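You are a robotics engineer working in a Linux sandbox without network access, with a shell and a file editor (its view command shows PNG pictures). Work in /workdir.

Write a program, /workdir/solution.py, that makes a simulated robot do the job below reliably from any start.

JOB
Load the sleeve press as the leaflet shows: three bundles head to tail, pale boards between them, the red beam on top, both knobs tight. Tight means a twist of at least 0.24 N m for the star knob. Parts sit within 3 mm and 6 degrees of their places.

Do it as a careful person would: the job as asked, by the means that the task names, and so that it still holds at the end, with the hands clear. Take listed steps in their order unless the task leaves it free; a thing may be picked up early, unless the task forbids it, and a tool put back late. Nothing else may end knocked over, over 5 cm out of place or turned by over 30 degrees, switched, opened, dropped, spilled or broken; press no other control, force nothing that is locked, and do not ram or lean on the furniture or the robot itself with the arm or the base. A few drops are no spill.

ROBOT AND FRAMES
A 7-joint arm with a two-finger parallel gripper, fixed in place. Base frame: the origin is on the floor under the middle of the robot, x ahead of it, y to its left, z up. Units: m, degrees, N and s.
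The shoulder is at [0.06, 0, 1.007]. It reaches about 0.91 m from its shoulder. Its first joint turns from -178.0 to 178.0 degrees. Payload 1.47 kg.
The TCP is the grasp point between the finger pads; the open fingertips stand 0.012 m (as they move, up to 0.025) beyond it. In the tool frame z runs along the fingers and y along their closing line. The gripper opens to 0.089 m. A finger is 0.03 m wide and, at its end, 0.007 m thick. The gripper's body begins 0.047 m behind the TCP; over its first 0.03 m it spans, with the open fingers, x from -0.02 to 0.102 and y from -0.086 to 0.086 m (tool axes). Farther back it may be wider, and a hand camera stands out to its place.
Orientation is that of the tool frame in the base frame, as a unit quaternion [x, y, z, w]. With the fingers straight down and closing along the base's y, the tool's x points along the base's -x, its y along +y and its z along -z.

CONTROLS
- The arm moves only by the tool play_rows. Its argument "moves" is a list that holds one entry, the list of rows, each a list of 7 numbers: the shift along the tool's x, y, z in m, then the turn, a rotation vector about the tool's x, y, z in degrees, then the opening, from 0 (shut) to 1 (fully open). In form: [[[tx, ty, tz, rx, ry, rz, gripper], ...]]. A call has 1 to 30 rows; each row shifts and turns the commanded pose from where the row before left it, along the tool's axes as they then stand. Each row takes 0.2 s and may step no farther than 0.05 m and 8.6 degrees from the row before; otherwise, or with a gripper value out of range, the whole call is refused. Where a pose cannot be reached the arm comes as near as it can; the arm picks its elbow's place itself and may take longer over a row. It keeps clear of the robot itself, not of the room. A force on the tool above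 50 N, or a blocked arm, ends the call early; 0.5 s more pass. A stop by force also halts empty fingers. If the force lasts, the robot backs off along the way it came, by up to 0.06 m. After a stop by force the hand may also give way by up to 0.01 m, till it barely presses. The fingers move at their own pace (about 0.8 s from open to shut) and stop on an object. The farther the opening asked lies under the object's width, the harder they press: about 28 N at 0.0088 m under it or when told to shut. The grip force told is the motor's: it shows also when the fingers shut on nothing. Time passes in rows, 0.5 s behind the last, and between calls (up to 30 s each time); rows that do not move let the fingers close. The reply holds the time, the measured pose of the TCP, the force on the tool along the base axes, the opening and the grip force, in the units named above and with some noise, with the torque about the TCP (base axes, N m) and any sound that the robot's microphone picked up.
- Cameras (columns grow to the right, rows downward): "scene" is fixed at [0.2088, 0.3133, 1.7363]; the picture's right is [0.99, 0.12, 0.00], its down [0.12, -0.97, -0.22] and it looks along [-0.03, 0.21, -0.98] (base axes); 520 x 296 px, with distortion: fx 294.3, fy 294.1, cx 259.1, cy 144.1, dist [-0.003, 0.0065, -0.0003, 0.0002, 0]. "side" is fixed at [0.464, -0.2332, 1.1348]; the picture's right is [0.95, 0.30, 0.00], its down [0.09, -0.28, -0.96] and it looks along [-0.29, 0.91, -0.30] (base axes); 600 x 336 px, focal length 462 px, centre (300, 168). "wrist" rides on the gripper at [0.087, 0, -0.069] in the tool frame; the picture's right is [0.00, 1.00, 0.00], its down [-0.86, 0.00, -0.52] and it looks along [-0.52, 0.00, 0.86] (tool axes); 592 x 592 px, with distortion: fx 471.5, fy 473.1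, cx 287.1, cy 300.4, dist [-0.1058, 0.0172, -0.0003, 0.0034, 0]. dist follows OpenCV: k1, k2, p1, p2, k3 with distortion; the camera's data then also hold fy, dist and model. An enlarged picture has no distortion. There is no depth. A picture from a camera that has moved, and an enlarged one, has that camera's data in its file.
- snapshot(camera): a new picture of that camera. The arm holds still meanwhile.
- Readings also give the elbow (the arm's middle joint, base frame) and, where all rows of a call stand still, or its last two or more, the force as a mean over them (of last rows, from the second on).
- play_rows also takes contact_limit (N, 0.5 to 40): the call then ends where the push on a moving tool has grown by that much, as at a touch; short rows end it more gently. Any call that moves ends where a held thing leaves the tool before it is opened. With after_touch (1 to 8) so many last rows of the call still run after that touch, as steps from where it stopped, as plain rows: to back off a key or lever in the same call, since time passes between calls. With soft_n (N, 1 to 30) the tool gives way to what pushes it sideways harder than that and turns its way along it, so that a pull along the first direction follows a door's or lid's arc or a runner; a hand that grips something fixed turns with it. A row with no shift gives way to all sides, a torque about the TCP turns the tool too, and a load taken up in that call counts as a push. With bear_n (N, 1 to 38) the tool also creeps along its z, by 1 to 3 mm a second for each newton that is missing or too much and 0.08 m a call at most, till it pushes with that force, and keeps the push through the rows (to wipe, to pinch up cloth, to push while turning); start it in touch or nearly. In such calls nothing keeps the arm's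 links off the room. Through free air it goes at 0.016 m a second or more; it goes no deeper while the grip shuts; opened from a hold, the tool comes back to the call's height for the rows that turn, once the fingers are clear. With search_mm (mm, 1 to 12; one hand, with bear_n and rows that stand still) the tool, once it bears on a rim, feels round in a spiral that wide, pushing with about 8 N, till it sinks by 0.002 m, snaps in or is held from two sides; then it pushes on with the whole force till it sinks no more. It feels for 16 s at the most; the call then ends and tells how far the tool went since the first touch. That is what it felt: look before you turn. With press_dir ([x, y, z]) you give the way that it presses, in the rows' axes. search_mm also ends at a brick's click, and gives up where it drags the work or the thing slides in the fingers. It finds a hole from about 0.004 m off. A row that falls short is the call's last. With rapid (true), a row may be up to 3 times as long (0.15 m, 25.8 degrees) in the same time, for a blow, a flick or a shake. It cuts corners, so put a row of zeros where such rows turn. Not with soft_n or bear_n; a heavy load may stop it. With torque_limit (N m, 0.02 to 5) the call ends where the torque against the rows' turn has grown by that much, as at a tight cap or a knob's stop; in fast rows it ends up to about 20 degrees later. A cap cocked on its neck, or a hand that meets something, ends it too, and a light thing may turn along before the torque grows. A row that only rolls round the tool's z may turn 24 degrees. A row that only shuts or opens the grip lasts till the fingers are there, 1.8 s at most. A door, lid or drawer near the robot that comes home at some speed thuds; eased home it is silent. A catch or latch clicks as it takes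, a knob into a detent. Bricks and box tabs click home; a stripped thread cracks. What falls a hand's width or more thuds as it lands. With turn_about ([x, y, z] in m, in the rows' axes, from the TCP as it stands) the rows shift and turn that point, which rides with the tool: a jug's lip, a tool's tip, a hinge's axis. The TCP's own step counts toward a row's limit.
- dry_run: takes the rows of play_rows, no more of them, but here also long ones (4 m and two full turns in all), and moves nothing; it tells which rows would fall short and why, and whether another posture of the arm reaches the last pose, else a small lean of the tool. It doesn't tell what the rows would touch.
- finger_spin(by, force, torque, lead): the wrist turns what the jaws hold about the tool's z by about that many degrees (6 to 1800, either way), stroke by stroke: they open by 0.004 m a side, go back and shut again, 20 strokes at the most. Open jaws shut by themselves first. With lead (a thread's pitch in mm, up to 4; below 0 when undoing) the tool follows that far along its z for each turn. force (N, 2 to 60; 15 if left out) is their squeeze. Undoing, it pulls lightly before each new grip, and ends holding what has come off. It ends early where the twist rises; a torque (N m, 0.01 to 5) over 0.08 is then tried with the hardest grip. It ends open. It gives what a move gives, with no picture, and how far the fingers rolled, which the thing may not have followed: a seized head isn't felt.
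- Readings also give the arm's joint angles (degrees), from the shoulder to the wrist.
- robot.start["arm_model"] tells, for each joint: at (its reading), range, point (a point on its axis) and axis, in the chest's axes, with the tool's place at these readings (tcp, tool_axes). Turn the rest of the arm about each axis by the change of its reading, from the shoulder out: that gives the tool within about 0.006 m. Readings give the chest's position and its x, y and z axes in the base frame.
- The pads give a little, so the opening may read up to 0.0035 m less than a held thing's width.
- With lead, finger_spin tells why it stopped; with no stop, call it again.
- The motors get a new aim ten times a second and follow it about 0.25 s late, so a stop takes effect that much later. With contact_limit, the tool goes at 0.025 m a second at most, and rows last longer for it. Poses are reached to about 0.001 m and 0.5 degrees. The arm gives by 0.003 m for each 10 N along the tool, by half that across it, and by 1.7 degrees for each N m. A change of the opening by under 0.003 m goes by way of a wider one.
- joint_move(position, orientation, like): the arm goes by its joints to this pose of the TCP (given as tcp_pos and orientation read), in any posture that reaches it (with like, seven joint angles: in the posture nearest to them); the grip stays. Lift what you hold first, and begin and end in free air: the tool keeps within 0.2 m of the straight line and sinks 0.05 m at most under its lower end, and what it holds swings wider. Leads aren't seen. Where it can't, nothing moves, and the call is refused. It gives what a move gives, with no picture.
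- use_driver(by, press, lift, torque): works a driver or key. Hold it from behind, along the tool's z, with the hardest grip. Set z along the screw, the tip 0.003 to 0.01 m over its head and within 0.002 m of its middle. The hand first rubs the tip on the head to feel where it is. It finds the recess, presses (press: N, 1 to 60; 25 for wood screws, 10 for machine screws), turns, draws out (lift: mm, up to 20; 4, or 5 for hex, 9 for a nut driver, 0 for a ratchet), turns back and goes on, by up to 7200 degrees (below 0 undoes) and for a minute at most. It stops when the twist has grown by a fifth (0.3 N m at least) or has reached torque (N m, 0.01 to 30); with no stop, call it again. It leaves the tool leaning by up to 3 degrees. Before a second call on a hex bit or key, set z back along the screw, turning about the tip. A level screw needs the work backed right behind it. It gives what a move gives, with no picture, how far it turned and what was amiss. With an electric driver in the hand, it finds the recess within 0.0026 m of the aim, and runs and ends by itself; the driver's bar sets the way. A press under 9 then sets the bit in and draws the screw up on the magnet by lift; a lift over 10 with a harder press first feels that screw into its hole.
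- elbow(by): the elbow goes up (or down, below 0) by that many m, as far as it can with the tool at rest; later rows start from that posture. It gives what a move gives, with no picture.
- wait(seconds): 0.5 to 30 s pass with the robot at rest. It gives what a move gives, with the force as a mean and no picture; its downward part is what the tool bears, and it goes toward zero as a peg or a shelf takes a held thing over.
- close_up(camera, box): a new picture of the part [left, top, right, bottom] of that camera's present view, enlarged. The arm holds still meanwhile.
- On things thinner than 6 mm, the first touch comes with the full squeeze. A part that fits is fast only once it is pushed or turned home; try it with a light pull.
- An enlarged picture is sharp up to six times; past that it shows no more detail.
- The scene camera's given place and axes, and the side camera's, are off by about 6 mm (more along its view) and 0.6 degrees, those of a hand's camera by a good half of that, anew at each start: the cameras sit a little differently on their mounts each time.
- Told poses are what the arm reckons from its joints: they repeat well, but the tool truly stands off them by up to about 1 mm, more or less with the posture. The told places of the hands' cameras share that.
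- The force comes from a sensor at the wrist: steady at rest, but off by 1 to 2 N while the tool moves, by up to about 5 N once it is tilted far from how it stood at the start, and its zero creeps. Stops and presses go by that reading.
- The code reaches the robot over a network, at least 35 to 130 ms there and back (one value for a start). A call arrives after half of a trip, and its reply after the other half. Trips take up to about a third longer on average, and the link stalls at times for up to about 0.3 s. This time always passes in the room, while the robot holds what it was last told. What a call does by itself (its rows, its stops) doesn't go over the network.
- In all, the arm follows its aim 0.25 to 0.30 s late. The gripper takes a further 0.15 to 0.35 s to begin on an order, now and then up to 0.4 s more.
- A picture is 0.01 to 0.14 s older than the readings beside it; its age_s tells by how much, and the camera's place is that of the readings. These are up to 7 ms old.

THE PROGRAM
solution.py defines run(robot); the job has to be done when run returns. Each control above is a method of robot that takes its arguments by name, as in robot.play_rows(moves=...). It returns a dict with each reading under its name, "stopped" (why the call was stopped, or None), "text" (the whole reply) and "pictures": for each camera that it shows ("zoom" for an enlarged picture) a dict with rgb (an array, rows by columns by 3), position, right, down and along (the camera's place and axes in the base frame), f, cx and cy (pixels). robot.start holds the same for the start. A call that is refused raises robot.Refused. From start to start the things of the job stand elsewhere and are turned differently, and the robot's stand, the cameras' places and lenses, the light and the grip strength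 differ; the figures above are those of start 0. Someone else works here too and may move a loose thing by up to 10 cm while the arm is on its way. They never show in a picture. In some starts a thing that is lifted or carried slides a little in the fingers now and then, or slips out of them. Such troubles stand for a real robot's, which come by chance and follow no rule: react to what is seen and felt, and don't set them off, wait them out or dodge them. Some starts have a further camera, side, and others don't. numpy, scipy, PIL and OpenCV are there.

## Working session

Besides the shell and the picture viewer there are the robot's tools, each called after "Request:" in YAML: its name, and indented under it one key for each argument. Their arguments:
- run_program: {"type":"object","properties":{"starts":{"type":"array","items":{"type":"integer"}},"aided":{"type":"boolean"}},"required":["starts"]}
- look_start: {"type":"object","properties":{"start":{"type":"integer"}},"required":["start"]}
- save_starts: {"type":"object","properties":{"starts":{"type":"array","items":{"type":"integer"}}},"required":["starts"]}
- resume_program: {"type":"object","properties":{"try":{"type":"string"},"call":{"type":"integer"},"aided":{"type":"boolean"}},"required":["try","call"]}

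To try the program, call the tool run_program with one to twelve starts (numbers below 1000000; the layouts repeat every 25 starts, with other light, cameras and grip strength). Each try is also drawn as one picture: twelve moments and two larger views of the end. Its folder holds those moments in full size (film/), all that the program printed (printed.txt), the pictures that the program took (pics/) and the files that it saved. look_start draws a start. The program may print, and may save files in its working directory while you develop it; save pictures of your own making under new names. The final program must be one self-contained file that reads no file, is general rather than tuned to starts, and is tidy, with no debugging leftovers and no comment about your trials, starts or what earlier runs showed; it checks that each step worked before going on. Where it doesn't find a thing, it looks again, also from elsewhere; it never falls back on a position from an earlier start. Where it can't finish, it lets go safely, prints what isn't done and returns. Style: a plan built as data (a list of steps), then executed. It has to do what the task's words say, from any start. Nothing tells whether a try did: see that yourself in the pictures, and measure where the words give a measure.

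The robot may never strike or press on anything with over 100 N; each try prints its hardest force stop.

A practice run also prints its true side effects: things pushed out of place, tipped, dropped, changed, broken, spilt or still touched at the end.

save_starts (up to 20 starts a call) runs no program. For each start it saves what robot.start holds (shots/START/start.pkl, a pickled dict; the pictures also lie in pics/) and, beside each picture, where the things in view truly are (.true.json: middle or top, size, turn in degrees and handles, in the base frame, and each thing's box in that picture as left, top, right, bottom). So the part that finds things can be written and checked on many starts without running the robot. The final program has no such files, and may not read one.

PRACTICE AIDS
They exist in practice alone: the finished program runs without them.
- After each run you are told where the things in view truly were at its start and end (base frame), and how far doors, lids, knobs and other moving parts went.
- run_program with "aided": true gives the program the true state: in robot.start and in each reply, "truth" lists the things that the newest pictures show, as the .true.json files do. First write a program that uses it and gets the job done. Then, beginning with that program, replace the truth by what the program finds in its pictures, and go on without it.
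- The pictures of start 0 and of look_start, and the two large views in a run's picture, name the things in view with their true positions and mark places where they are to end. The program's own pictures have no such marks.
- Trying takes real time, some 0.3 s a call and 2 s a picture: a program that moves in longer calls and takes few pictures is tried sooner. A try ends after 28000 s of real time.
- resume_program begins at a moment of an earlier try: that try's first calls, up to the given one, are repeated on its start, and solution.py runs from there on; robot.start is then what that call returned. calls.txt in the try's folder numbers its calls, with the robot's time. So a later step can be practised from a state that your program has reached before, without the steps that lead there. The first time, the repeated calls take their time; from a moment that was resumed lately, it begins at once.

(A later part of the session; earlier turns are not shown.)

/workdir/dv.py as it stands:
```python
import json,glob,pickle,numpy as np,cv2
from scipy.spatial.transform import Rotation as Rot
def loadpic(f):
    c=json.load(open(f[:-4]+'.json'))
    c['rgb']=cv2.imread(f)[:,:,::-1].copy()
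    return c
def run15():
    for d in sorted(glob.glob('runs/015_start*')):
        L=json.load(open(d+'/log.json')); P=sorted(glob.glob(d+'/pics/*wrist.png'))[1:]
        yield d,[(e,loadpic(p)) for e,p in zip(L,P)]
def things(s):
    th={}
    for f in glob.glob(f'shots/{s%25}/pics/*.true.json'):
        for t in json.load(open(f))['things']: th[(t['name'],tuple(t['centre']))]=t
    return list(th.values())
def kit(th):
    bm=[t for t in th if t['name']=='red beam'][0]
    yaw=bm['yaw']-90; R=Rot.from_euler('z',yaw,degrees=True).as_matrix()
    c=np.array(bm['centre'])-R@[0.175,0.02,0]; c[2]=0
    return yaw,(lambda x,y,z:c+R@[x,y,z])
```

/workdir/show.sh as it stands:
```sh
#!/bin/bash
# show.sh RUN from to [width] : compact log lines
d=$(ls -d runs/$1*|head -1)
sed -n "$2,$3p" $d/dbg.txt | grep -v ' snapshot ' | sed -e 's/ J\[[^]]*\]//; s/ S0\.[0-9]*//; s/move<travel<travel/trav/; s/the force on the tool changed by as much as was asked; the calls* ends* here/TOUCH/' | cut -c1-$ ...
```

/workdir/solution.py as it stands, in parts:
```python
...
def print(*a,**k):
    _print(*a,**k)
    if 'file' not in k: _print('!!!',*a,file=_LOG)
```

```bash
cd /workdir && ./show.sh 025_start8 285 402 220; ls runs/025_start8 runs/025_start8/pics | tail -60
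```

```text
  175 t245 move<rise_to<stack_up 2  [-32.2 -0.1 157.5 | h179.8 t7.8] w54.5 F[-0.2, -0.7, -0.2] 
    fit#47 follow beam [-0.4 0.9 94.4 | 180.0 p-0.1 r-0.0] 0.88/0.79
> follow beam [-0.4 0.9 94.4 | 180.0 p0.0 r0.0] off 0.8
===== set a knob on the left rod
  177 t249 trav 15  [259.7 54.1 156.2 | h87.4 t3.1] w52.0 F[-0.3, -0.4, 0.0] 
  178 t250 trav 3  [260.3 54.6 116.3 | h87.4 t3.0] w52.0 F[-0.2, -0.4, -0.2] 
    fit#48 follow knob [260.1 54.4 3.1 | 57.9 p0.0 r0.0] 0.85/0.71
> follow knob [260.1 55.2 5.0 | 57.9 p0.0 r0.0] off 0.7
  180 t252 move<pick<fetch 4  [260.5 54.3 51.5 | h88.0 t2.8] w52.0 F[0.0, -0.4, -0.1] 
    fit#49 follow knob [260.1 54.2 3.9 | 57.9 p-0.1 r0.0] 0.76/0.82
> follow knob [260.2 54.9 5.0 | 57.9 p0.0 r0.0] off 0.3
  182 t253 move<pick<fetch 2  [260.5 54.3 46.9 | h87.9 t2.9] w52.0 F[0.0, -0.5, -0.1] 
  183 t255 feel<pick<fetch 7 {'contact_limit': 5} [260.4 54.4 17.5 | h87.9 t3.3] w52.0 F[0.0, -0.5, 0.0] 
    fit#50 follow knob [260.0 54.4 4.1 | 57.6 p0.0 r0.0] 0.72/0.92
> follow knob [260.0 55.2 5.0 | 57.6 p0.0 r0.0] off 0.4
  185 t257 grip<pick<fetch 2  [260.3 54.4 17.5 | h87.9 t3.3] w36.1 F[0.0, -0.1, 0.1] 
  186 t258 move<pick<fetch 5  [260.4 54.4 29.0 | h87.9 t3.3] w36.1 F[0.2, -0.4, -0.3] 
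  187 t260 move<rise_to<travel 8  [259.6 54.5 156.6 | h87.9 t3.3] w36.1 F[0.1, -0.3, -0.5] 
  188 t263 trav 13  [-2.7 11.8 156.4 | h108.3 t2.9] w0.0 F[-3.6, 1.7, -1.4] heard: thud / stopped in row 11: the held thing left the tool; the commanded pose is now the measured one
!!! set a knob on the left rod: the part slipped out of the fingers
  189 t264 free_hand<recover<carry_out wait {'seconds': 0.5} [3.3 13.9 156.3 | h107.7 t2.9] w0.0 F[0.1, -0.3, 0.0] 
  190 t267 trav 10  [-170.5 -103.6 297.0 | h90.3 t28.0] w88.8 F[0.1, -0.4, -0.1] 
  192 t270 trav 13  [170.2 -102.7 297.5 | h89.9 t28.0] w88.8 F[0.1, -0.2, -0.1] 
> list_parts knob[260.6 -29.8 5.0 | 56.4 p0.0 r0.0]
  194 t274 trav 8  [-1.0 -193.6 264.1 | h90.0 t20.2] w88.8 F[0.2, -0.4, -0.2] 
> list_parts knob[260.6 -29.8 5.0 | 56.4 p0.0 r0.0]
  196 t279 trav 12  [-320.9 -149.7 256.0 | h89.8 t27.7] w88.8 F[-0.1, -0.4, -0.4] 
> list_parts knob[260.6 -29.8 5.0 | 56.4 p0.0 r0.0]
  198 t286 trav 23  [330.8 -82.8 264.0 | h90.2 t20.2] w88.8 F[0.1, -0.3, 0.1] 
> list_parts knob[259.8 -29.8 5.0 | 56.0 p0.0 r0.0]
  200 t292 trav 14  [49.3 37.7 223.7 | h179.8 t19.6] w88.8 F[-0.2, -0.3, -0.2] 
> list_parts knob[259.8 -29.8 5.0 | 56.0 p0.0 r0.0]
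  202 t300 trav 17  [260.2 -30.8 156.5 | h85.9 t3.1] w52.0 F[0.1, -0.2, -0.1] 
  203 t301 trav 3  [259.4 -30.4 116.2 | h86.0 t2.9] w52.0 F[0.1, -0.6, -0.6] 
    fit#51 follow knob [260.3 -30.7 3.0 | 56.4 p-0.0 r0.0] 0.85/0.74
> follow knob [260.4 -29.9 5.0 | 56.4 p0.0 r0.0] off 0.7
  205 t303 move<pick<fetch 4  [260.7 -30.7 52.1 | h86.5 t2.7] w52.0 F[-0.5, -0.6, -0.4] 
    fit#52 follow knob [260.1 -30.9 3.9 | 56.2 p0.0 r-0.0] 0.76/0.89
> follow knob [260.1 -30.2 5.0 | 56.2 p0.0 r0.0] off 0.5
  207 t304 move<pick<fetch 2  [260.2 -31.4 47.2 | h86.2 t2.9] w52.0 F[0.1, -0.2, -0.5] 
  208 t306 feel<pick<fetch 8 {'contact_limit': 5} [260.0 -31.0 30.7 | h86.2 t2.9] w52.0 F[0.0, -0.2, -0.6] stopped in row 6: TOUCH
!!! set a knob on the left rod: the fingers met something beside the knob
  209 t306 free_hand<recover<carry_out wait {'seconds': 0.5} [260.0 -31.0 30.7 | h86.2 t2.9] w52.0 F[0.2, -0.3, -0.3] 
  210 t309 move<rise_to<free_hand 8  [260.0 -31.7 156.9 | h86.2 t2.9] w52.0 F[0.2, -0.3, -0.1] 
  211 t313 trav 17  [-170.3 -103.1 297.2 | h90.1 t28.0] w88.8 F[0.6, -0.2, -0.2] 
  213 t316 trav 13  [169.7 -102.9 296.9 | h90.1 t28.0] w88.8 F[0.0, -0.4, 0.0] 
> list_parts knob[260.6 -29.7 5.0 | 55.3 p0.0 r0.0]
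  215 t320 trav 8  [-0.6 -193.4 264.6 | h89.9 t20.4] w88.8 F[0.4, -0.2, 0.0] 
> list_parts knob[260.6 -29.7 5.0 | 55.3 p0.0 r0.0]
  217 t325 trav 12  [-320.5 -149.0 258.3 | h90.1 t27.8] w88.8 F[0.0, -0.5, -0.4] 
> list_parts knob[260.6 -29.7 5.0 | 55.3 p0.0 r0.0]
  219 t332 trav 23  [330.8 -83.5 263.5 | h90.1 t20.0] w88.8 F[-0.1, -0.4, -0.5] 
> list_parts knob[259.5 -30.1 5.0 | 57.3 p0.0 r0.0]
  221 t339 trav 14  [48.5 37.5 224.7 | h180.0 t20.0] w88.8 F[0.1, -0.4, -0.3] 
> list_parts knob[259.5 -30.1 5.0 | 57.3 p0.0 r0.0]
  223 t346 trav 17  [259.3 -32.0 156.9 | h87.2 t3.0] w52.0 F[-0.1, -0.4, -0.2] 
  224 t347 trav 3  [259.3 -30.5 117.0 | h87.4 t3.0] w52.0 F[0.1, -0.5, -0.1] 
    fit#53 follow knob [260.1 -30.9 3.2 | 56.4 p-0.0 r0.0] 0.85/0.77
> follow knob [260.1 -30.1 5.0 | 56.4 p0.0 r0.0] off 0.9
  226 t349 move<pick<fetch 4  [260.0 -30.8 51.4 | h86.2 t2.9] w52.0 F[-0.3, -0.4, 0.0] 
    fit#54 follow knob [260.3 -31.0 4.0 | 56.4 p0.0 r0.0] 0.76/0.96
> follow knob [260.3 -30.3 5.0 | 56.4 p0.0 r0.0] off 0.3
  228 t350 move<pick<fetch 2  [260.0 -31.5 47.5 | h86.2 t3.0] w52.0 F[-0.2, -0.4, -0.1] 
  229 t352 feel<pick<fetch 8 {'contact_limit': 5} [260.6 -30.9 17.0 | h86.2 t3.0] w52.0 F[-0.2, -0.2, -0.2] 
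    fit#55 follow knob [260.4 -31.1 4.2 | 55.9 p-0.0 r-0.0] 0.71/0.92
> follow knob [260.5 -30.3 5.0 | 55.9 p0.0 r0.0] off 0.3
  231 t354 grip<pick<fetch 2  [260.5 -30.9 17.3 | h86.2 t3.0] w36.1 F[-0.3, -0.2, 0.0] 
  232 t356 move<pick<fetch 5  [259.8 -30.8 29.3 | h86.2 t3.0] w36.1 F[-0.3, -0.1, -0.6] 
  233 t358 move<rise_to<travel 8  [259.7 -30.4 157.0 | h86.2 t3.1] w36.1 F[-0.1, -0.1, -0.3] 
  234 t361 trav 13  [-94.0 -1.3 155.5 | h115.6 t3.0] w36.1 F[-0.3, -0.5, -0.3] 
    fit#56 measure_held knob [-92.8 -1.7 142.1 | 85.8 p-0.3 r-0.0] 0.61/0.95
> measure_held knob [-93.3 -0.6 143.5 | 85.8 p-0.3 r-0.0] in hand [-0.2  0.9 12. ]
  236 t362 move<settle<line_up 2  [-94.9 -0.7 147.5 | h115.5 t3.0] w36.1 F[-0.5, 0.0, 0.0] 
    fit#57 measure_held knob [-93.8 -1.6 133.7 | 86.0 p-0.4 r-0.1] 0.61/0.90
> measure_held knob [-94.5 -0.1 135.5 | 86.0 p-0.4 r-0.1] in hand [-0.2  0.5 12. ]
  238 t364 feel<lower 3 {'contact_limit': 4} [-94.7 -1.2 139.9 | h115.5 t3.0] w36.1 F[-0.1, -0.3, 0.0] 
> lower short -4.1 [-94.3 -0.6 127.9 | 86.0 p-0.4 r-0.1]
  239 t370 set_knob<carry_out<carry_out 5 {'bear_n': 8, 'search_mm': 4} [-94.2 -1.0 136.7 | h115.1 t4.1] w36.1 F[0.2, 0.1, -0.2] the tool went since the first touch: [-0.0001, -0.0003, -0.0001] / stopped in row 5: it san
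    fit#58 measure_held knob [-93.3 -0.9 123.4 | 85.7 p-1.2 r0.5] 0.58/0.95
> measure_held knob [-93.8 0.1 124.7 | 85.7 p-1.2 r0.5] in hand [ 0.   0.8 12. ]
===== run the left knob down
  241 t437 turn_knob<run_down<carry_out finger_spin {'by': 1800.0, 'lead': 1.25} [-94.0 -1.7 134.6 | h-54.9 t-4.0] w54.1 F[-0.1, -0.2, -0.3] fingers rolled: 1070.0 / strokes: 7
> turn_knob -1 by 1814 ->  above 3.3
  242 t500 turn_knob<run_down<carry_out finger_spin {'by': 744.4, 'lead': 1.25} [-94.0 -1.3 132.3 | h100.3 t4.3] w54.1 F[0.1, 0.1, -0.3] fingers rolled: 744.0 / strokes: 6
> turn_knob -1 by 744 ->  above 0.7
  243 t502 move<leave_knob 4  [-93.9 -1.7 157.2 | h100.3 t4.4] w52.0 F[0.2, -0.4, 0.0] 
    fit#59 detect knob [-94.0 -0.6 116.9 | 53.3 p0.0 r0.0] 0.72/0.96
> leave_knob [-94.0 -0.0 117.7 | 85.6 p0.0 r0.0] above 0.7
===== set a knob on the right rod
!!! set a knob on the right rod: no knob was found
  245 t503 free_hand<recover<carry_out wait {'seconds': 0.5} [-93.9 -1.7 157.2 | h100.3 t4.4] w52.0 F[0.0, -0.4, -0.1] 
  246 t504 move<rise_to<free_hand 2  [-93.8 -1.5 171.0 | h100.3 t4.5] w52.0 F[0.0, -0.5, 0.0] 
  247 t506 trav 7  [-171.1 -102.4 297.8 | h89.9 t27.9] w88.8 F[0.4, -0.3, 0.0] 
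286_wrist.json
286_wrist.png
288_wrist.json
288_wrist.png
290_wrist.json
290_wrist.png
292_wrist.json
292_wrist.png
294_wrist.json
294_wrist.png
297_wrist.json
297_wrist.png
300_wrist.json
300_wrist.png
302_wrist.json
302_wrist.png
304_wrist.json
304_wrist.png
306_wrist.json
306_wrist.png
308_wrist.json
308_wrist.png
311_wrist.json
311_wrist.png
314_wrist.json
314_wrist.png
316_wrist.json
316_wrist.png
319_wrist.json
319_wrist.png
321_wrist.json
321_wrist.png
323_wrist.json
323_wrist.png
326_wrist.json
326_wrist.png
329_wrist.json
329_wrist.png
331_wrist.json
331_wrist.png
333_wrist.json
333_wrist.png
335_wrist.json
335_wrist.png
337_wrist.json
337_wrist.png
340_wrist.json
340_wrist.png
343_wrist.json
343_wrist.png
345_wrist.json
345_wrist.png
347_wrist.json
347_wrist.png
349_wrist.json
349_wrist.png
351_wrist.json
351_wrist.png
353_wrist.json
353_wrist.png
```

```bash
cd /workdir && ls runs/025_start8 runs/025_start8/film; cat mont.py; P=runs/025_start8/pics; python3 mont.py /tmp/m.png 3 0.8 $P/191_wrist.png $P/193_wrist.png $P/199_wrist.png $P/201_wrist.png $P/204_wrist.png $P/206_wrist.png
```

```text
runs/025_start8:
calls.txt
dbg.txt
film
film.png
fits.pkl
pics
printed.txt
solution.py

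runs/025_start8/film:
00_0s.png
01_20s.png
02_49s.png
03_72s.png
04_100s.png
05_137s.png
06_179s.png
07_224s.png
08_279s.png
09_358s.png
10_564s.png
11_667s.png
import sys
from PIL import Image
def mont(files,out,cols,scale=1):
    ims=[Image.open(f).convert('RGB') for f in files]
    ims=[i.resize((int(i.width*scale),int(i.height*scale)),Image.LANCZOS) for i in ims]
    w=max(i.width for i in ims);h=max(i.height for i in ims)
    M=Image.new('RGB',(w*cols,h*((len(ims)+cols-1)//cols)))
    for k,i in enumerate(ims): M.paste(i,(k%cols*w,k//cols*h))
    M.save(out)
if __name__=='__main__':
    mont(sys.argv[4:],sys.argv[1],int(sys.argv[2]),float(sys.argv[3]))Traceback (most recent call last):
  File "/workdir/mont.py", line 11, in <module>
    mont(sys.argv[4:],sys.argv[1],int(sys.argv[2]),float(sys.argv[3]))
    ~~~~^^^^^^^^^^^^^^^^^^^^^^^^^^^^^^^^^^^^^^^^^^^^^^^^^^^^^^^^^^^^^^
  File "/workdir/mont.py", line 4, in mont
    ims=[Image.open(f).convert('RGB') for f in files]
         ~~~~~~~~~~^^^
    fp = builtins.open(filename, "rb")
FileNotFoundError: [Errno 2] No such file or directory: 'runs/025_start8/pics/191_wrist.png'
```

View /tmp/m.png

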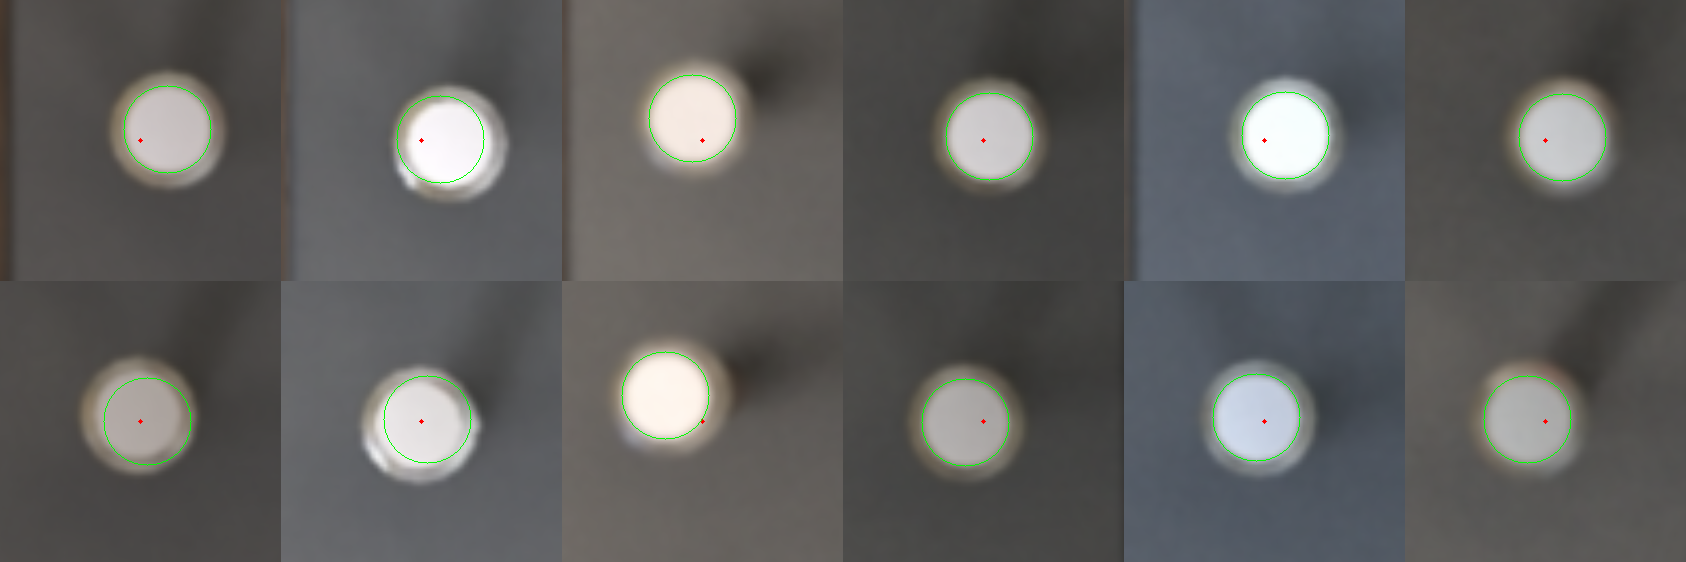

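```bash
cd /workdir && ls runs/025_start8/pics/*.png | xargs -n1 basename | tr '\n' ' '; sed -n 186,212p runs/025_start8/calls.txt | cut -c1-120
```

```text
000_scene.png 000_side.png 000_wrist.png 001_scene.png 004_wrist.png 013_wrist.png 015_wrist.png 018_wrist.png 020_wrist.png 023_wrist.png 025_wrist.png 028_wrist.png 032_wrist.png 034_wrist.png 038_wrist.png 044_wrist.png 049_wrist.png 051_wrist.png 056_wrist.png 060_wrist.png 062_wrist.png 066_wrist.png 072_wrist.png 074_wrist.png 077_wrist.png 081_wrist.png 085_wrist.png 087_wrist.png 090_wrist.png 097_wrist.png 101_wrist.png 103_wrist.png 108_wrist.png 112_wrist.png 114_wrist.png 117_wrist.png 123_wrist.png 130_wrist.png 132_wrist.png 137_wrist.png 143_wrist.png 145_wrist.png 148_wrist.png 154_wrist.png 157_wrist.png 159_wrist.png 161_wrist.png 166_wrist.png 170_wrist.png 180_wrist.png 183_wrist.png 185_wrist.png 189_wrist.png 194_wrist.png 199_wrist.png 201_wrist.png 205_wrist.png 209_wrist.png 211_wrist.png 214_wrist.png 222_wrist.png 224_wrist.png 226_wrist.png 229_wrist.png 231_wrist.png 233_wrist.png 237_wrist.png 239_wrist.png 245_wrist.png 248_wrist.png 250_wrist.png 252_wrist.png 254_wrist.png 257_wrist.png 260_wrist.png 262_wrist.png 265_wrist.png 271_wrist.png 273_wrist.png 276_wrist.png 282_wrist.png 286_wrist.png 288_wrist.png 290_wrist.png 292_wrist.png 294_wrist.png 297_wrist.png 300_wrist.png 302_wrist.png 304_wrist.png 306_wrist.png 308_wrist.png 311_wrist.png 314_wrist.png 316_wrist.png 319_wrist.png 321_wrist.png 323_wrist.png 326_wrist.png 329_wrist.png 331_wrist.png 333_wrist.png 335_wrist.png 337_wrist.png 340_wrist.png 343_wrist.png 345_wrist.png 347_wrist.png 349_wrist.png 351_wrist.png 353_wrist.png 186 258.3 s play_rows
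187 260.5 s play_rows
188 263.1 s play_rows
189 264.1 s wait
190 266.8 s play_rows
191 266.9 s snapshot
192 270.1 s play_rows
193 270.1 s snapshot
194 273.6 s play_rows
195 273.7 s snapshot
196 278.6 s play_rows
197 278.7 s snapshot
198 286.1 s play_rows
199 286.2 s snapshot
200 292.4 s play_rows
201 292.4 s snapshot
202 299.8 s play_rows
203 301.0 s play_rows
204 301.1 s snapshot
205 302.7 s play_rows
206 302.7 s snapshot
207 303.8 s play_rows
208 305.5 s play_rows
209 306.5 s wait
210 308.7 s play_rows
211 312.7 s play_rows
212 312.8 s snapshot
```

```bash
cd /workdir && cat fv.py; P=runs/025_start8/pics; python3 mont.py /tmp/m.png 3 0.9 $P/222_wrist.png $P/224_wrist.png $P/231_wrist.png $P/233_wrist.png $P/237_wrist.png $P/239_wrist.png
```

```text
"""python3 fv.py RUN i j k ... : overlay of logged fits"""
import sys,pickle
from dv import *
from V import *
from t1 import overlay,grid
KINDS={k.name:k for k in (BED,BUNDLE,BOARD,BEAM,KNOB,ROD)}
def fits(d):
    out=[]
    with open(d+'/fits.pkl','rb') as f:
        while True:
            try: out.append(pickle.load(f))
            except EOFError: return out
_C={}
def picof(d,e):
    if d not in _C: _C[d]=[(f,np.array(json.load(open(f))['position'])) for f in sorted(glob.glob(d+'/pics/*wrist.json'))]
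    f=min(_C[d],key=lambda a:np.linalg.norm(a[1]-e['told'][:3,3]))[0]
    return f[:-5]+'.png'
def viewof(d,e):
    v=View(loadpic(picof(d,e)),e['mount']); v.hide_fingers(e['tool'],e['w']); return v
if __name__=='__main__':
    d=glob.glob('runs/'+sys.argv[1]+'*')[0]; F={e['i']:e for e in fits(d)}
    ims=[overlay(viewof(d,F[int(i)]),[(KINDS[F[int(i)]['kind']],F[int(i)]['pose'])]) for i in sys.argv[2:]]
    grid(ims,min(3,len(ims)),'/tmp/m.png')
```

View /tmp/m.png

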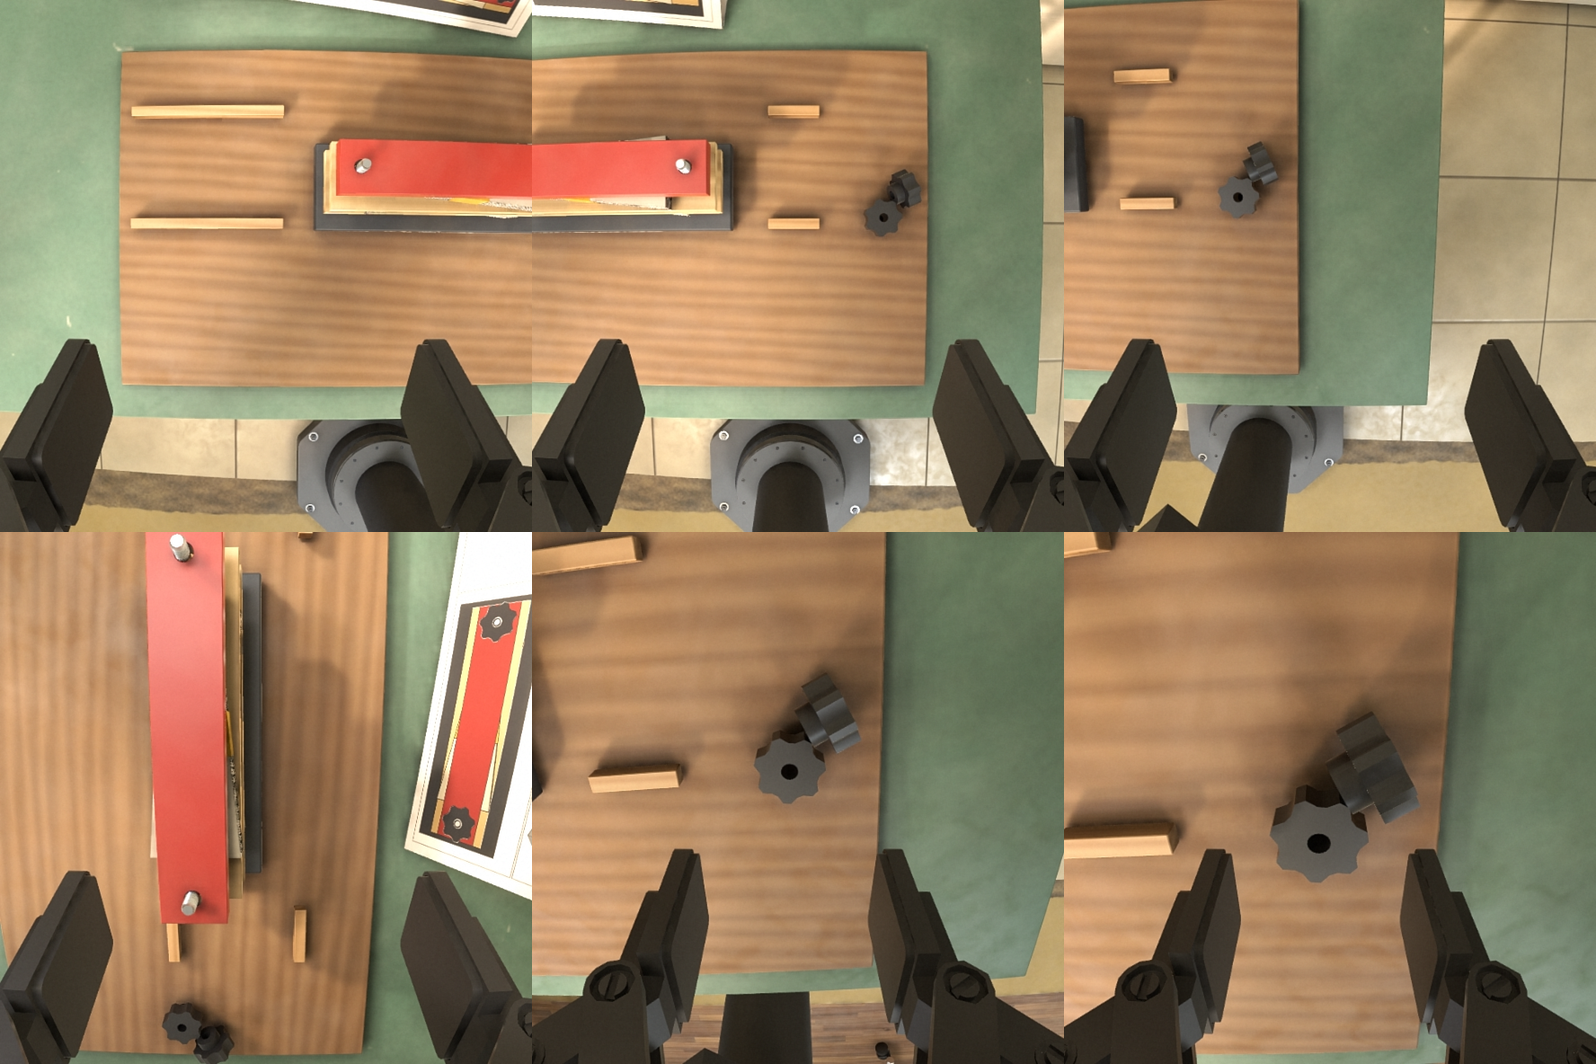

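```bash
cd /workdir && ls runs; for d in runs/*; do if [ -f $d/dbg.txt ]; then grep -n -B3 'left the tool' $d/dbg.txt | sed -e 's/ J\[[^]]*\]//; s/ S0\.[0-9]*//' | cut -c1-200 | sed "s#^#$(basename $d) #"; fi; done
```

```text
003_start7
004_start0
005_start0
006_start0
007_start0
008_start0
009_start0
010_start0
011_start0
012_start0
013_start0
014_start0
015_start26
015_start27
015_start32
015_start43
015_start45
015_start46
016_start0
017_start4
018_start4
019_start4
020_start4
021_start4
022_start26
022_start27
022_start43
022_start45
022_start46
022_start7
023_start26
023_start43
023_start7
024_start26
025_start20
025_start31
025_start43
025_start8
025_start43 167-  103 t153 grip<pick<fetch 2  [-262.7 38.5 13.9 | h89.8 t20.0] w56.2 F[0.2, 0.2, -0.1] 
025_start43 168-  104 t154 move<pick<fetch 5  [-262.9 38.6 25.9 | h89.8 t20.0] w56.2 F[-0.1, -0.1, -1.1] 
025_start43 169-  105 t156 move<rise_to<travel 8  [-262.8 37.7 156.8 | h89.6 t20.0] w56.2 F[0.0, 0.0, -0.9] 
025_start43 170:  106 t158 move<travel<travel 14  [-152.6 21.5 157.1 | h130.3 t20.5] w0.0 F[1.5, 0.7, 0.9] heard: thud / stopped in row 8: the held thing left the tool; the commanded pose is now the measured one
025_start8 304-  185 t257 grip<pick<fetch 2  [260.3 54.4 17.5 | h87.9 t3.3] w36.1 F[0.0, -0.1, 0.1] 
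025_start8 305-  186 t258 move<pick<fetch 5  [260.4 54.4 29.0 | h87.9 t3.3] w36.1 F[0.2, -0.4, -0.3] 
025_start8 306-  187 t260 move<rise_to<travel 8  [259.6 54.5 156.6 | h87.9 t3.3] w36.1 F[0.1, -0.3, -0.5] 
025_start8 307:  188 t263 move<travel<travel 13  [-2.7 11.8 156.4 | h108.3 t2.9] w0.0 F[-3.6, 1.7, -1.4] heard: thud / stopped in row 11: the held thing left the tool; the commanded pose is now the measured one
```

```bash
cd /workdir && for d in runs/*; do echo "$(basename $d): $(grep -ci 'slipped\|left the tool\|thud' $d/printed.txt 2>/dev/null) $(grep -i 'slipped\|left the tool\|thud' $d/printed.txt 2>/dev/null | cut -c1-170 | head -3 | tr '\n' '|')"; done | grep -v ': 0 $'; ./show.sh 025_start43 160 200 200
```

```text
003_start7:  
007_start0: 1    !! stopped in row 3: the held thing left the tool; the commanded pose is now the measured one|
009_start0: 1    !! stopped in row 6: the held thing left the tool; the commanded pose is now the measured one|
010_start0: 1    !! stopped in row 2: the held thing left the tool; the commanded pose is now the measured one|
025_start43: 1 lay the second board: the part slipped out of the fingers|
025_start8: 1 set a knob on the left rod: the part slipped out of the fingers|
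    fit#26 follow board [-262.5 18.0 3.9 | 89.9 p-0.2 r-0.0] 0.66/1.00
> follow board [-262.5 18.0 4.0 | 89.9 p0.0 r0.0] off 0.7
  100 t148 move<pick<fetch 2  [-262.5 39.0 43.7 | h89.7 t20.1] w72.2 F[0.0, 0.0, 0.1] 
  101 t150 feel<pick<fetch 7 {'contact_limit': 5} [-262.5 38.3 13.4 | h89.8 t20.0] w72.2 F[0.0, -0.1, -0.2] 
    fit#27 follow board [-262.4 17.9 3.5 | 90.0 p-0.3 r-0.0] 0.57/1.00
> follow board [-262.4 18.3 4.0 | 90.0 p0.0 r0.0] off 0.3
  103 t153 grip<pick<fetch 2  [-262.7 38.5 13.9 | h89.8 t20.0] w56.2 F[0.2, 0.2, -0.1] 
  104 t154 move<pick<fetch 5  [-262.9 38.6 25.9 | h89.8 t20.0] w56.2 F[-0.1, -0.1, -1.1] 
  105 t156 move<rise_to<travel 8  [-262.8 37.7 156.8 | h89.6 t20.0] w56.2 F[0.0, 0.0, -0.9] 
  106 t158 trav 14  [-152.6 21.5 157.1 | h130.3 t20.5] w0.0 F[1.5, 0.7, 0.9] heard: thud / stopped in row 8: the held thing left the tool; the commanded pose is now the measured one
!!! lay the second board: the part slipped out of the fingers
  107 t160 free_hand<recover<carry_out wait {'seconds': 0.5} [-154.6 20.6 156.3 | h130.4 t20.4] w0.0 F[-0.1, 0.0, -0.5] 
  108 t162 trav 8  [-168.8 -102.5 297.9 | h90.1 t28.2] w88.5 F[0.0, -0.1, -0.3] 
  110 t165 trav 13  [170.7 -102.7 297.5 | h90.2 t27.9] w88.5 F[-0.1, -0.1, -0.1] 
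> list_parts board[-222.2 17.2 4.0 | 102.4 p0.0 r0.0] bundle[191.0 -147.8 4.0 | 3.8 p0.0 r0.0] beam[176.6 20.8 10.0 | 89.9 p0.0 r0.0] knob[257.7 -44.6 5.0 | 57.5 p0.0 r0.0] knob[261.3 55.2 5.0 | 58.3 
  112 t176 trav 16  [-226.6 37.4 155.9 | h102.5 t19.9] w72.5 F[0.0, 0.0, -0.3] 
  113 t178 trav 3  [-225.6 37.5 114.0 | h102.5 t19.9] w72.5 F[0.1, -0.1, -0.4] 
    fit#28 follow board [-222.6 14.8 4.2 | 102.4 p-0.3 r-0.0] 1.00/1.00
> follow board [-222.6 14.8 4.0 | 102.4 p0.0 r0.0] off 2.5
  115 t179 move<pick<fetch 4  [-227.0 35.3 49.5 | h102.5 t19.9] w72.5 F[-0.1, -0.1, -0.3] 
    fit#29 follow board [-222.5 14.4 3.7 | 102.5 p-0.1 r-0.0] 0.66/1.00
> follow board [-222.6 14.6 4.0 | 102.5 p0.0 r0.0] off 0.3
  117 t180 move<pick<fetch 2  [-227.0 35.1 43.6 | h102.5 t19.9] w72.5 F[0.0, -0.2, -0.2] 
  118 t182 feel<pick<fetch 7 {'contact_limit': 5} [-227.2 35.2 13.5 | h102.5 t19.9] w72.5 F[0.1, -0.2, -0.1] 
    fit#30 follow board [-222.7 14.4 3.4 | 102.5 p-0.2 r-0.0] 0.57/1.00
> follow board [-222.8 14.8 4.0 | 102.5 p0.0 r0.0] off 0.3
  120 t184 grip<pick<fetch 2  [-226.8 34.9 13.7 | h102.3 t20.0] w56.2 F[0.0, -0.2, -0.5] 
  121 t186 move<pick<fetch 5  [-226.8 35.1 25.4 | h102.3 t20.0] w56.2 F[0.0, 0.0, -1.3] 
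  122 t188 move<rise_to<travel 8  [-226.8 34.5 157.5 | h102.1 t20.0] w56.2 F[0.1, 0.0, -1.1] 
  123 t192 trav 13  [-20.1 -0.4 157.0 | h179.9 t20.3] w56.2 F[-0.2, 0.4, -1.1] 
    fit#31 measure_held board [1.3 0.8 146.8 | 179.2 p-0.3 r-0.0] 0.45/1.00
> measure_held board [1.3 0.8 146.8 | 179.2 p-0.3 r-0.0] in hand [-23.5   1.2   2.1]
  125 t193 move<settle<line_up 2  [-21.0 -2.0 135.5 | h-179.5 t20.2] w56.2 F[0.1, 0.0, -1.2] 
  126 t194 move<settle<line_up 2  [-21.7 -1.3 135.8 | h-179.0 t19.8] w56.2 F[0.0, 0.2, -1.1] 
```

```bash
cd /workdir && for d in runs/025* runs/022*; do echo $d $(stat -c '%y' $d/solution.py $d/pics/000_scene.png $d/dbg.txt $d/film.png | cut -c12-19); done; nproc; cat dv.py; cat t1.py | head -40; ls shots | head -30 | tr '\n' ' '; python3 - <<'E'
import json
t=json.load(open('/workdir/shots/0/pics/000_wrist.true.json'))
print(json.dumps(t)[:1500])
E
```

```text
runs/025_start20 17:12:19 00:00:00 17:28:22 00:00:00
runs/025_start31 17:12:20 00:00:00 17:27:14 00:00:00
runs/025_start43 17:12:19 00:00:00 17:27:34 00:00:00
runs/025_start8 17:12:19 00:00:00 17:25:41 00:00:00
runs/022_start26 15:58:03 00:00:00 15:59:20 00:00:00
runs/022_start27 15:58:03 00:00:00 15:59:19 00:00:00
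runs/022_start43 15:58:26 00:00:00 15:59:29 00:00:00
runs/022_start45 15:58:03 00:00:00 15:59:21 00:00:00
runs/022_start46 15:58:26 00:00:00 15:59:31 00:00:00
runs/022_start7 15:58:03 00:00:00 15:59:21 00:00:00
2
import json,glob,pickle,numpy as np,cv2
from scipy.spatial.transform import Rotation as Rot
def loadpic(f):
    c=json.load(open(f[:-4]+'.json'))
    c['rgb']=cv2.imread(f)[:,:,::-1].copy()
    return c
def run15():
    for d in sorted(glob.glob('runs/015_start*')):
        L=json.load(open(d+'/log.json')); P=sorted(glob.glob(d+'/pics/*wrist.png'))[1:]
        yield d,[(e,loadpic(p)) for e,p in zip(L,P)]
def things(s):
    th={}
    for f in glob.glob(f'shots/{s%25}/pics/*.true.json'):
        for t in json.load(open(f))['things']: th[(t['name'],tuple(t['centre']))]=t
    return list(th.values())
def kit(th):
    bm=[t for t in th if t['name']=='red beam'][0]
    yaw=bm['yaw']-90; R=Rot.from_euler('z',yaw,degrees=True).as_matrix()
    c=np.array(bm['centre'])-R@[0.175,0.02,0]; c[2]=0
    return yaw,(lambda x,y,z:c+R@[x,y,z])
from dv import *
from V import *
import time
def mkview(e,p,mount=np.eye(4)):
    v=View(p,mount); v.hide_fingers(frame(Rot.from_quat(e['q']).as_matrix(),e['tcp']),e['w']); return v
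def overlay(v,items,scale=1):
    im=np.clip(v.rgb-8,0,255)[:,:,::-1].copy(); im[v.clear<.5]+=(40,0,40); im=np.clip(im,0,255).astype(np.uint8)
    im=cv2.resize(im,None,fx=scale,fy=scale,interpolation=cv2.INTER_CUBIC)
    for kind,pose in items:
        E=find_edges(v,kind,pose,2); m=abs(E.misses(pose))
        for q in v.project(carry(pose,kind.edges[:,:3])): cv2.circle(im,tuple(np.int32((q+.5)*scale)),1,(255,0,0),-1)
        for q,mm in zip(E.pixels[E.found],m[E.found]): cv2.circle(im,tuple(np.int32((q+.5)*scale)),1,(0,255,0) if mm<1.2 else (0,0,255),-1)
    return im
def grid(ims,cols,f):
    ims=ims+[np.zeros_like(ims[0])]*(-len(ims)%cols)
    cv2.imwrite(f,np.vstack([np.hstack(ims[i:i+cols]) for i in range(0,len(ims),cols)]))
def calibrate(views,poses):
    bed=poses[0]; bed=level([*bed[:2,3],.768],yaw_of(bed))
    sets=[find_edges(v,BED,p,2) for v,p in zip(views,poses)]
    sc=np.array([.003,.003,.003,.35,.35,.35])
    def res(x):
        m=nudge(x[:6]*sc)
        for v in views: v.mount=m
        b=bed@nudge([x[6]*.01,x[7]*.01,0,0,0,x[8]])
        return np.concatenate([(e.misses(b)-x[9])*.15 for e in sets]+[x[:6]*.5])
    r=least_squares(res,np.zeros(10),loss='soft_l1',f_scale=.3); x=r.x; res(x)
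    b=bed@nudge([x[6]*.01,x[7]*.01,0,0,0,x[8]])
    return views[0].mount,b,x[:6]*sc,[np.sqrt(np.mean((e.misses(b)-x[9])**2)).round(2) for e in sets]+[x[9].round(2)]
def calib_run(d,L,verbose=True):
    yaw,K=kit(things(int(d.split('start')[1]))); views=[];poses=[]
    for e,p in L:
        if e['tag']!='cal': continue
        v=mkview(e,p); t=time.time()
        c=candidates(v,BED,K(.01,0.01,.768),.04,1)[0]; t1=time.time()
        c=level(c[:3,3],yaw+wrap(yaw_of(c)-yaw,180))
        s=fit(v,BED,c); views.append(v); poses.append(s.pose)
        if verbose: print('  ',((s.pose[:3,3]-K(0,0,.768))*1000).round(1),round(yaw_of(s.pose)-yaw,2),round(slant_of(s.pose),2),round(s.seen,2),round(s.match,2),round(t1-t,2),round(time.time()-t1,2))
    m,b,x,rms=calibrate(views,poses)
    tb=[t for t in L[0][0]['truth'] if 'bed' in t['name']][0]
    if verbose: print(d,'mount',(x[:3]*1000).round(1),x[3:].round(2),'bed err',((b[:2,3]-tb['centre'][:2])*1000).round(1),round(yaw_of(b)-yaw,2),rms)
0 1 10 11 12 13 14 15 16 17 18 19 2 20 21 22 23 24 3 4 5 6 7 8 9 {"time_s": 0.0, "things": [{"name": "yellow strapped bundle", "centre": [0.054, 0.634, 0.762], "size": [0.15, 0.057, 0.02], "yaw": -42.0, "tilt": 0, "foot_top_z": [0.752, 0.772], "box": [413, 38, 607, 246]}, {"name": "pale pressing board", "centre": [0.122, 0.804, 0.767], "size": [0.22, 0.056, 0.01], "yaw": 45.0, "tilt": 0, "foot_top_z": [0.762, 0.772]}, {"name": "yellow strapped bundle", "centre": [0.189, 0.5, 0.762], "size": [0.15, 0.057, 0.02], "yaw": -47.0, "tilt": 0, "foot_top_z": [0.752, 0.772], "box": [240, 232, 412, 379]}, {"name": "pale pressing board", "centre": [0.182, 0.744, 0.767], "size": [0.22, 0.056, 0.01], "yaw": 45.0, "tilt": 0, "foot_top_z": [0.762, 0.772], "box": [518, 185, 607, 354]}, {"name": "yellow strapped bundle",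 "centre": [0.323, 0.366, 0.762], "size": [0.15, 0.057, 0.02], "yaw": -41.0, "tilt": 0, "foot_top_z": [0.752, 0.772], "box": [125, 362, 245, 478]}, {"name": "red beam", "centre": [0.431, 0.495, 0.77], "size": [0.22, 0.04, 0.016], "yaw": 45.0, "tilt": 0, "foot_top_z": [0.762, 0.778], "box": [226, 433, 392, 548]}, {"name": "star knob", "centre": [0.456, 0.4, 0.762], "size": [0.036, 0.036, 0.021], "yaw": -45.0, "tilt": 0, "foot_top_z": [0.752, 0.773], "box": [214, 490, 246, 521]}, {"name": "star knob", "centre": [0.526, 0.468, 0.762], "size": [0.036, 0.036, 0.021], "yaw": -37.0, "tilt": 0, "foot_top_z": [0.752, 0.773], "box": [275, 526, 304, 554]}, {"name": "press kit board", "centre": [0.272, 0.583, 0.751], "size": [0.62, 0.34, 0.022], "yaw": 
```

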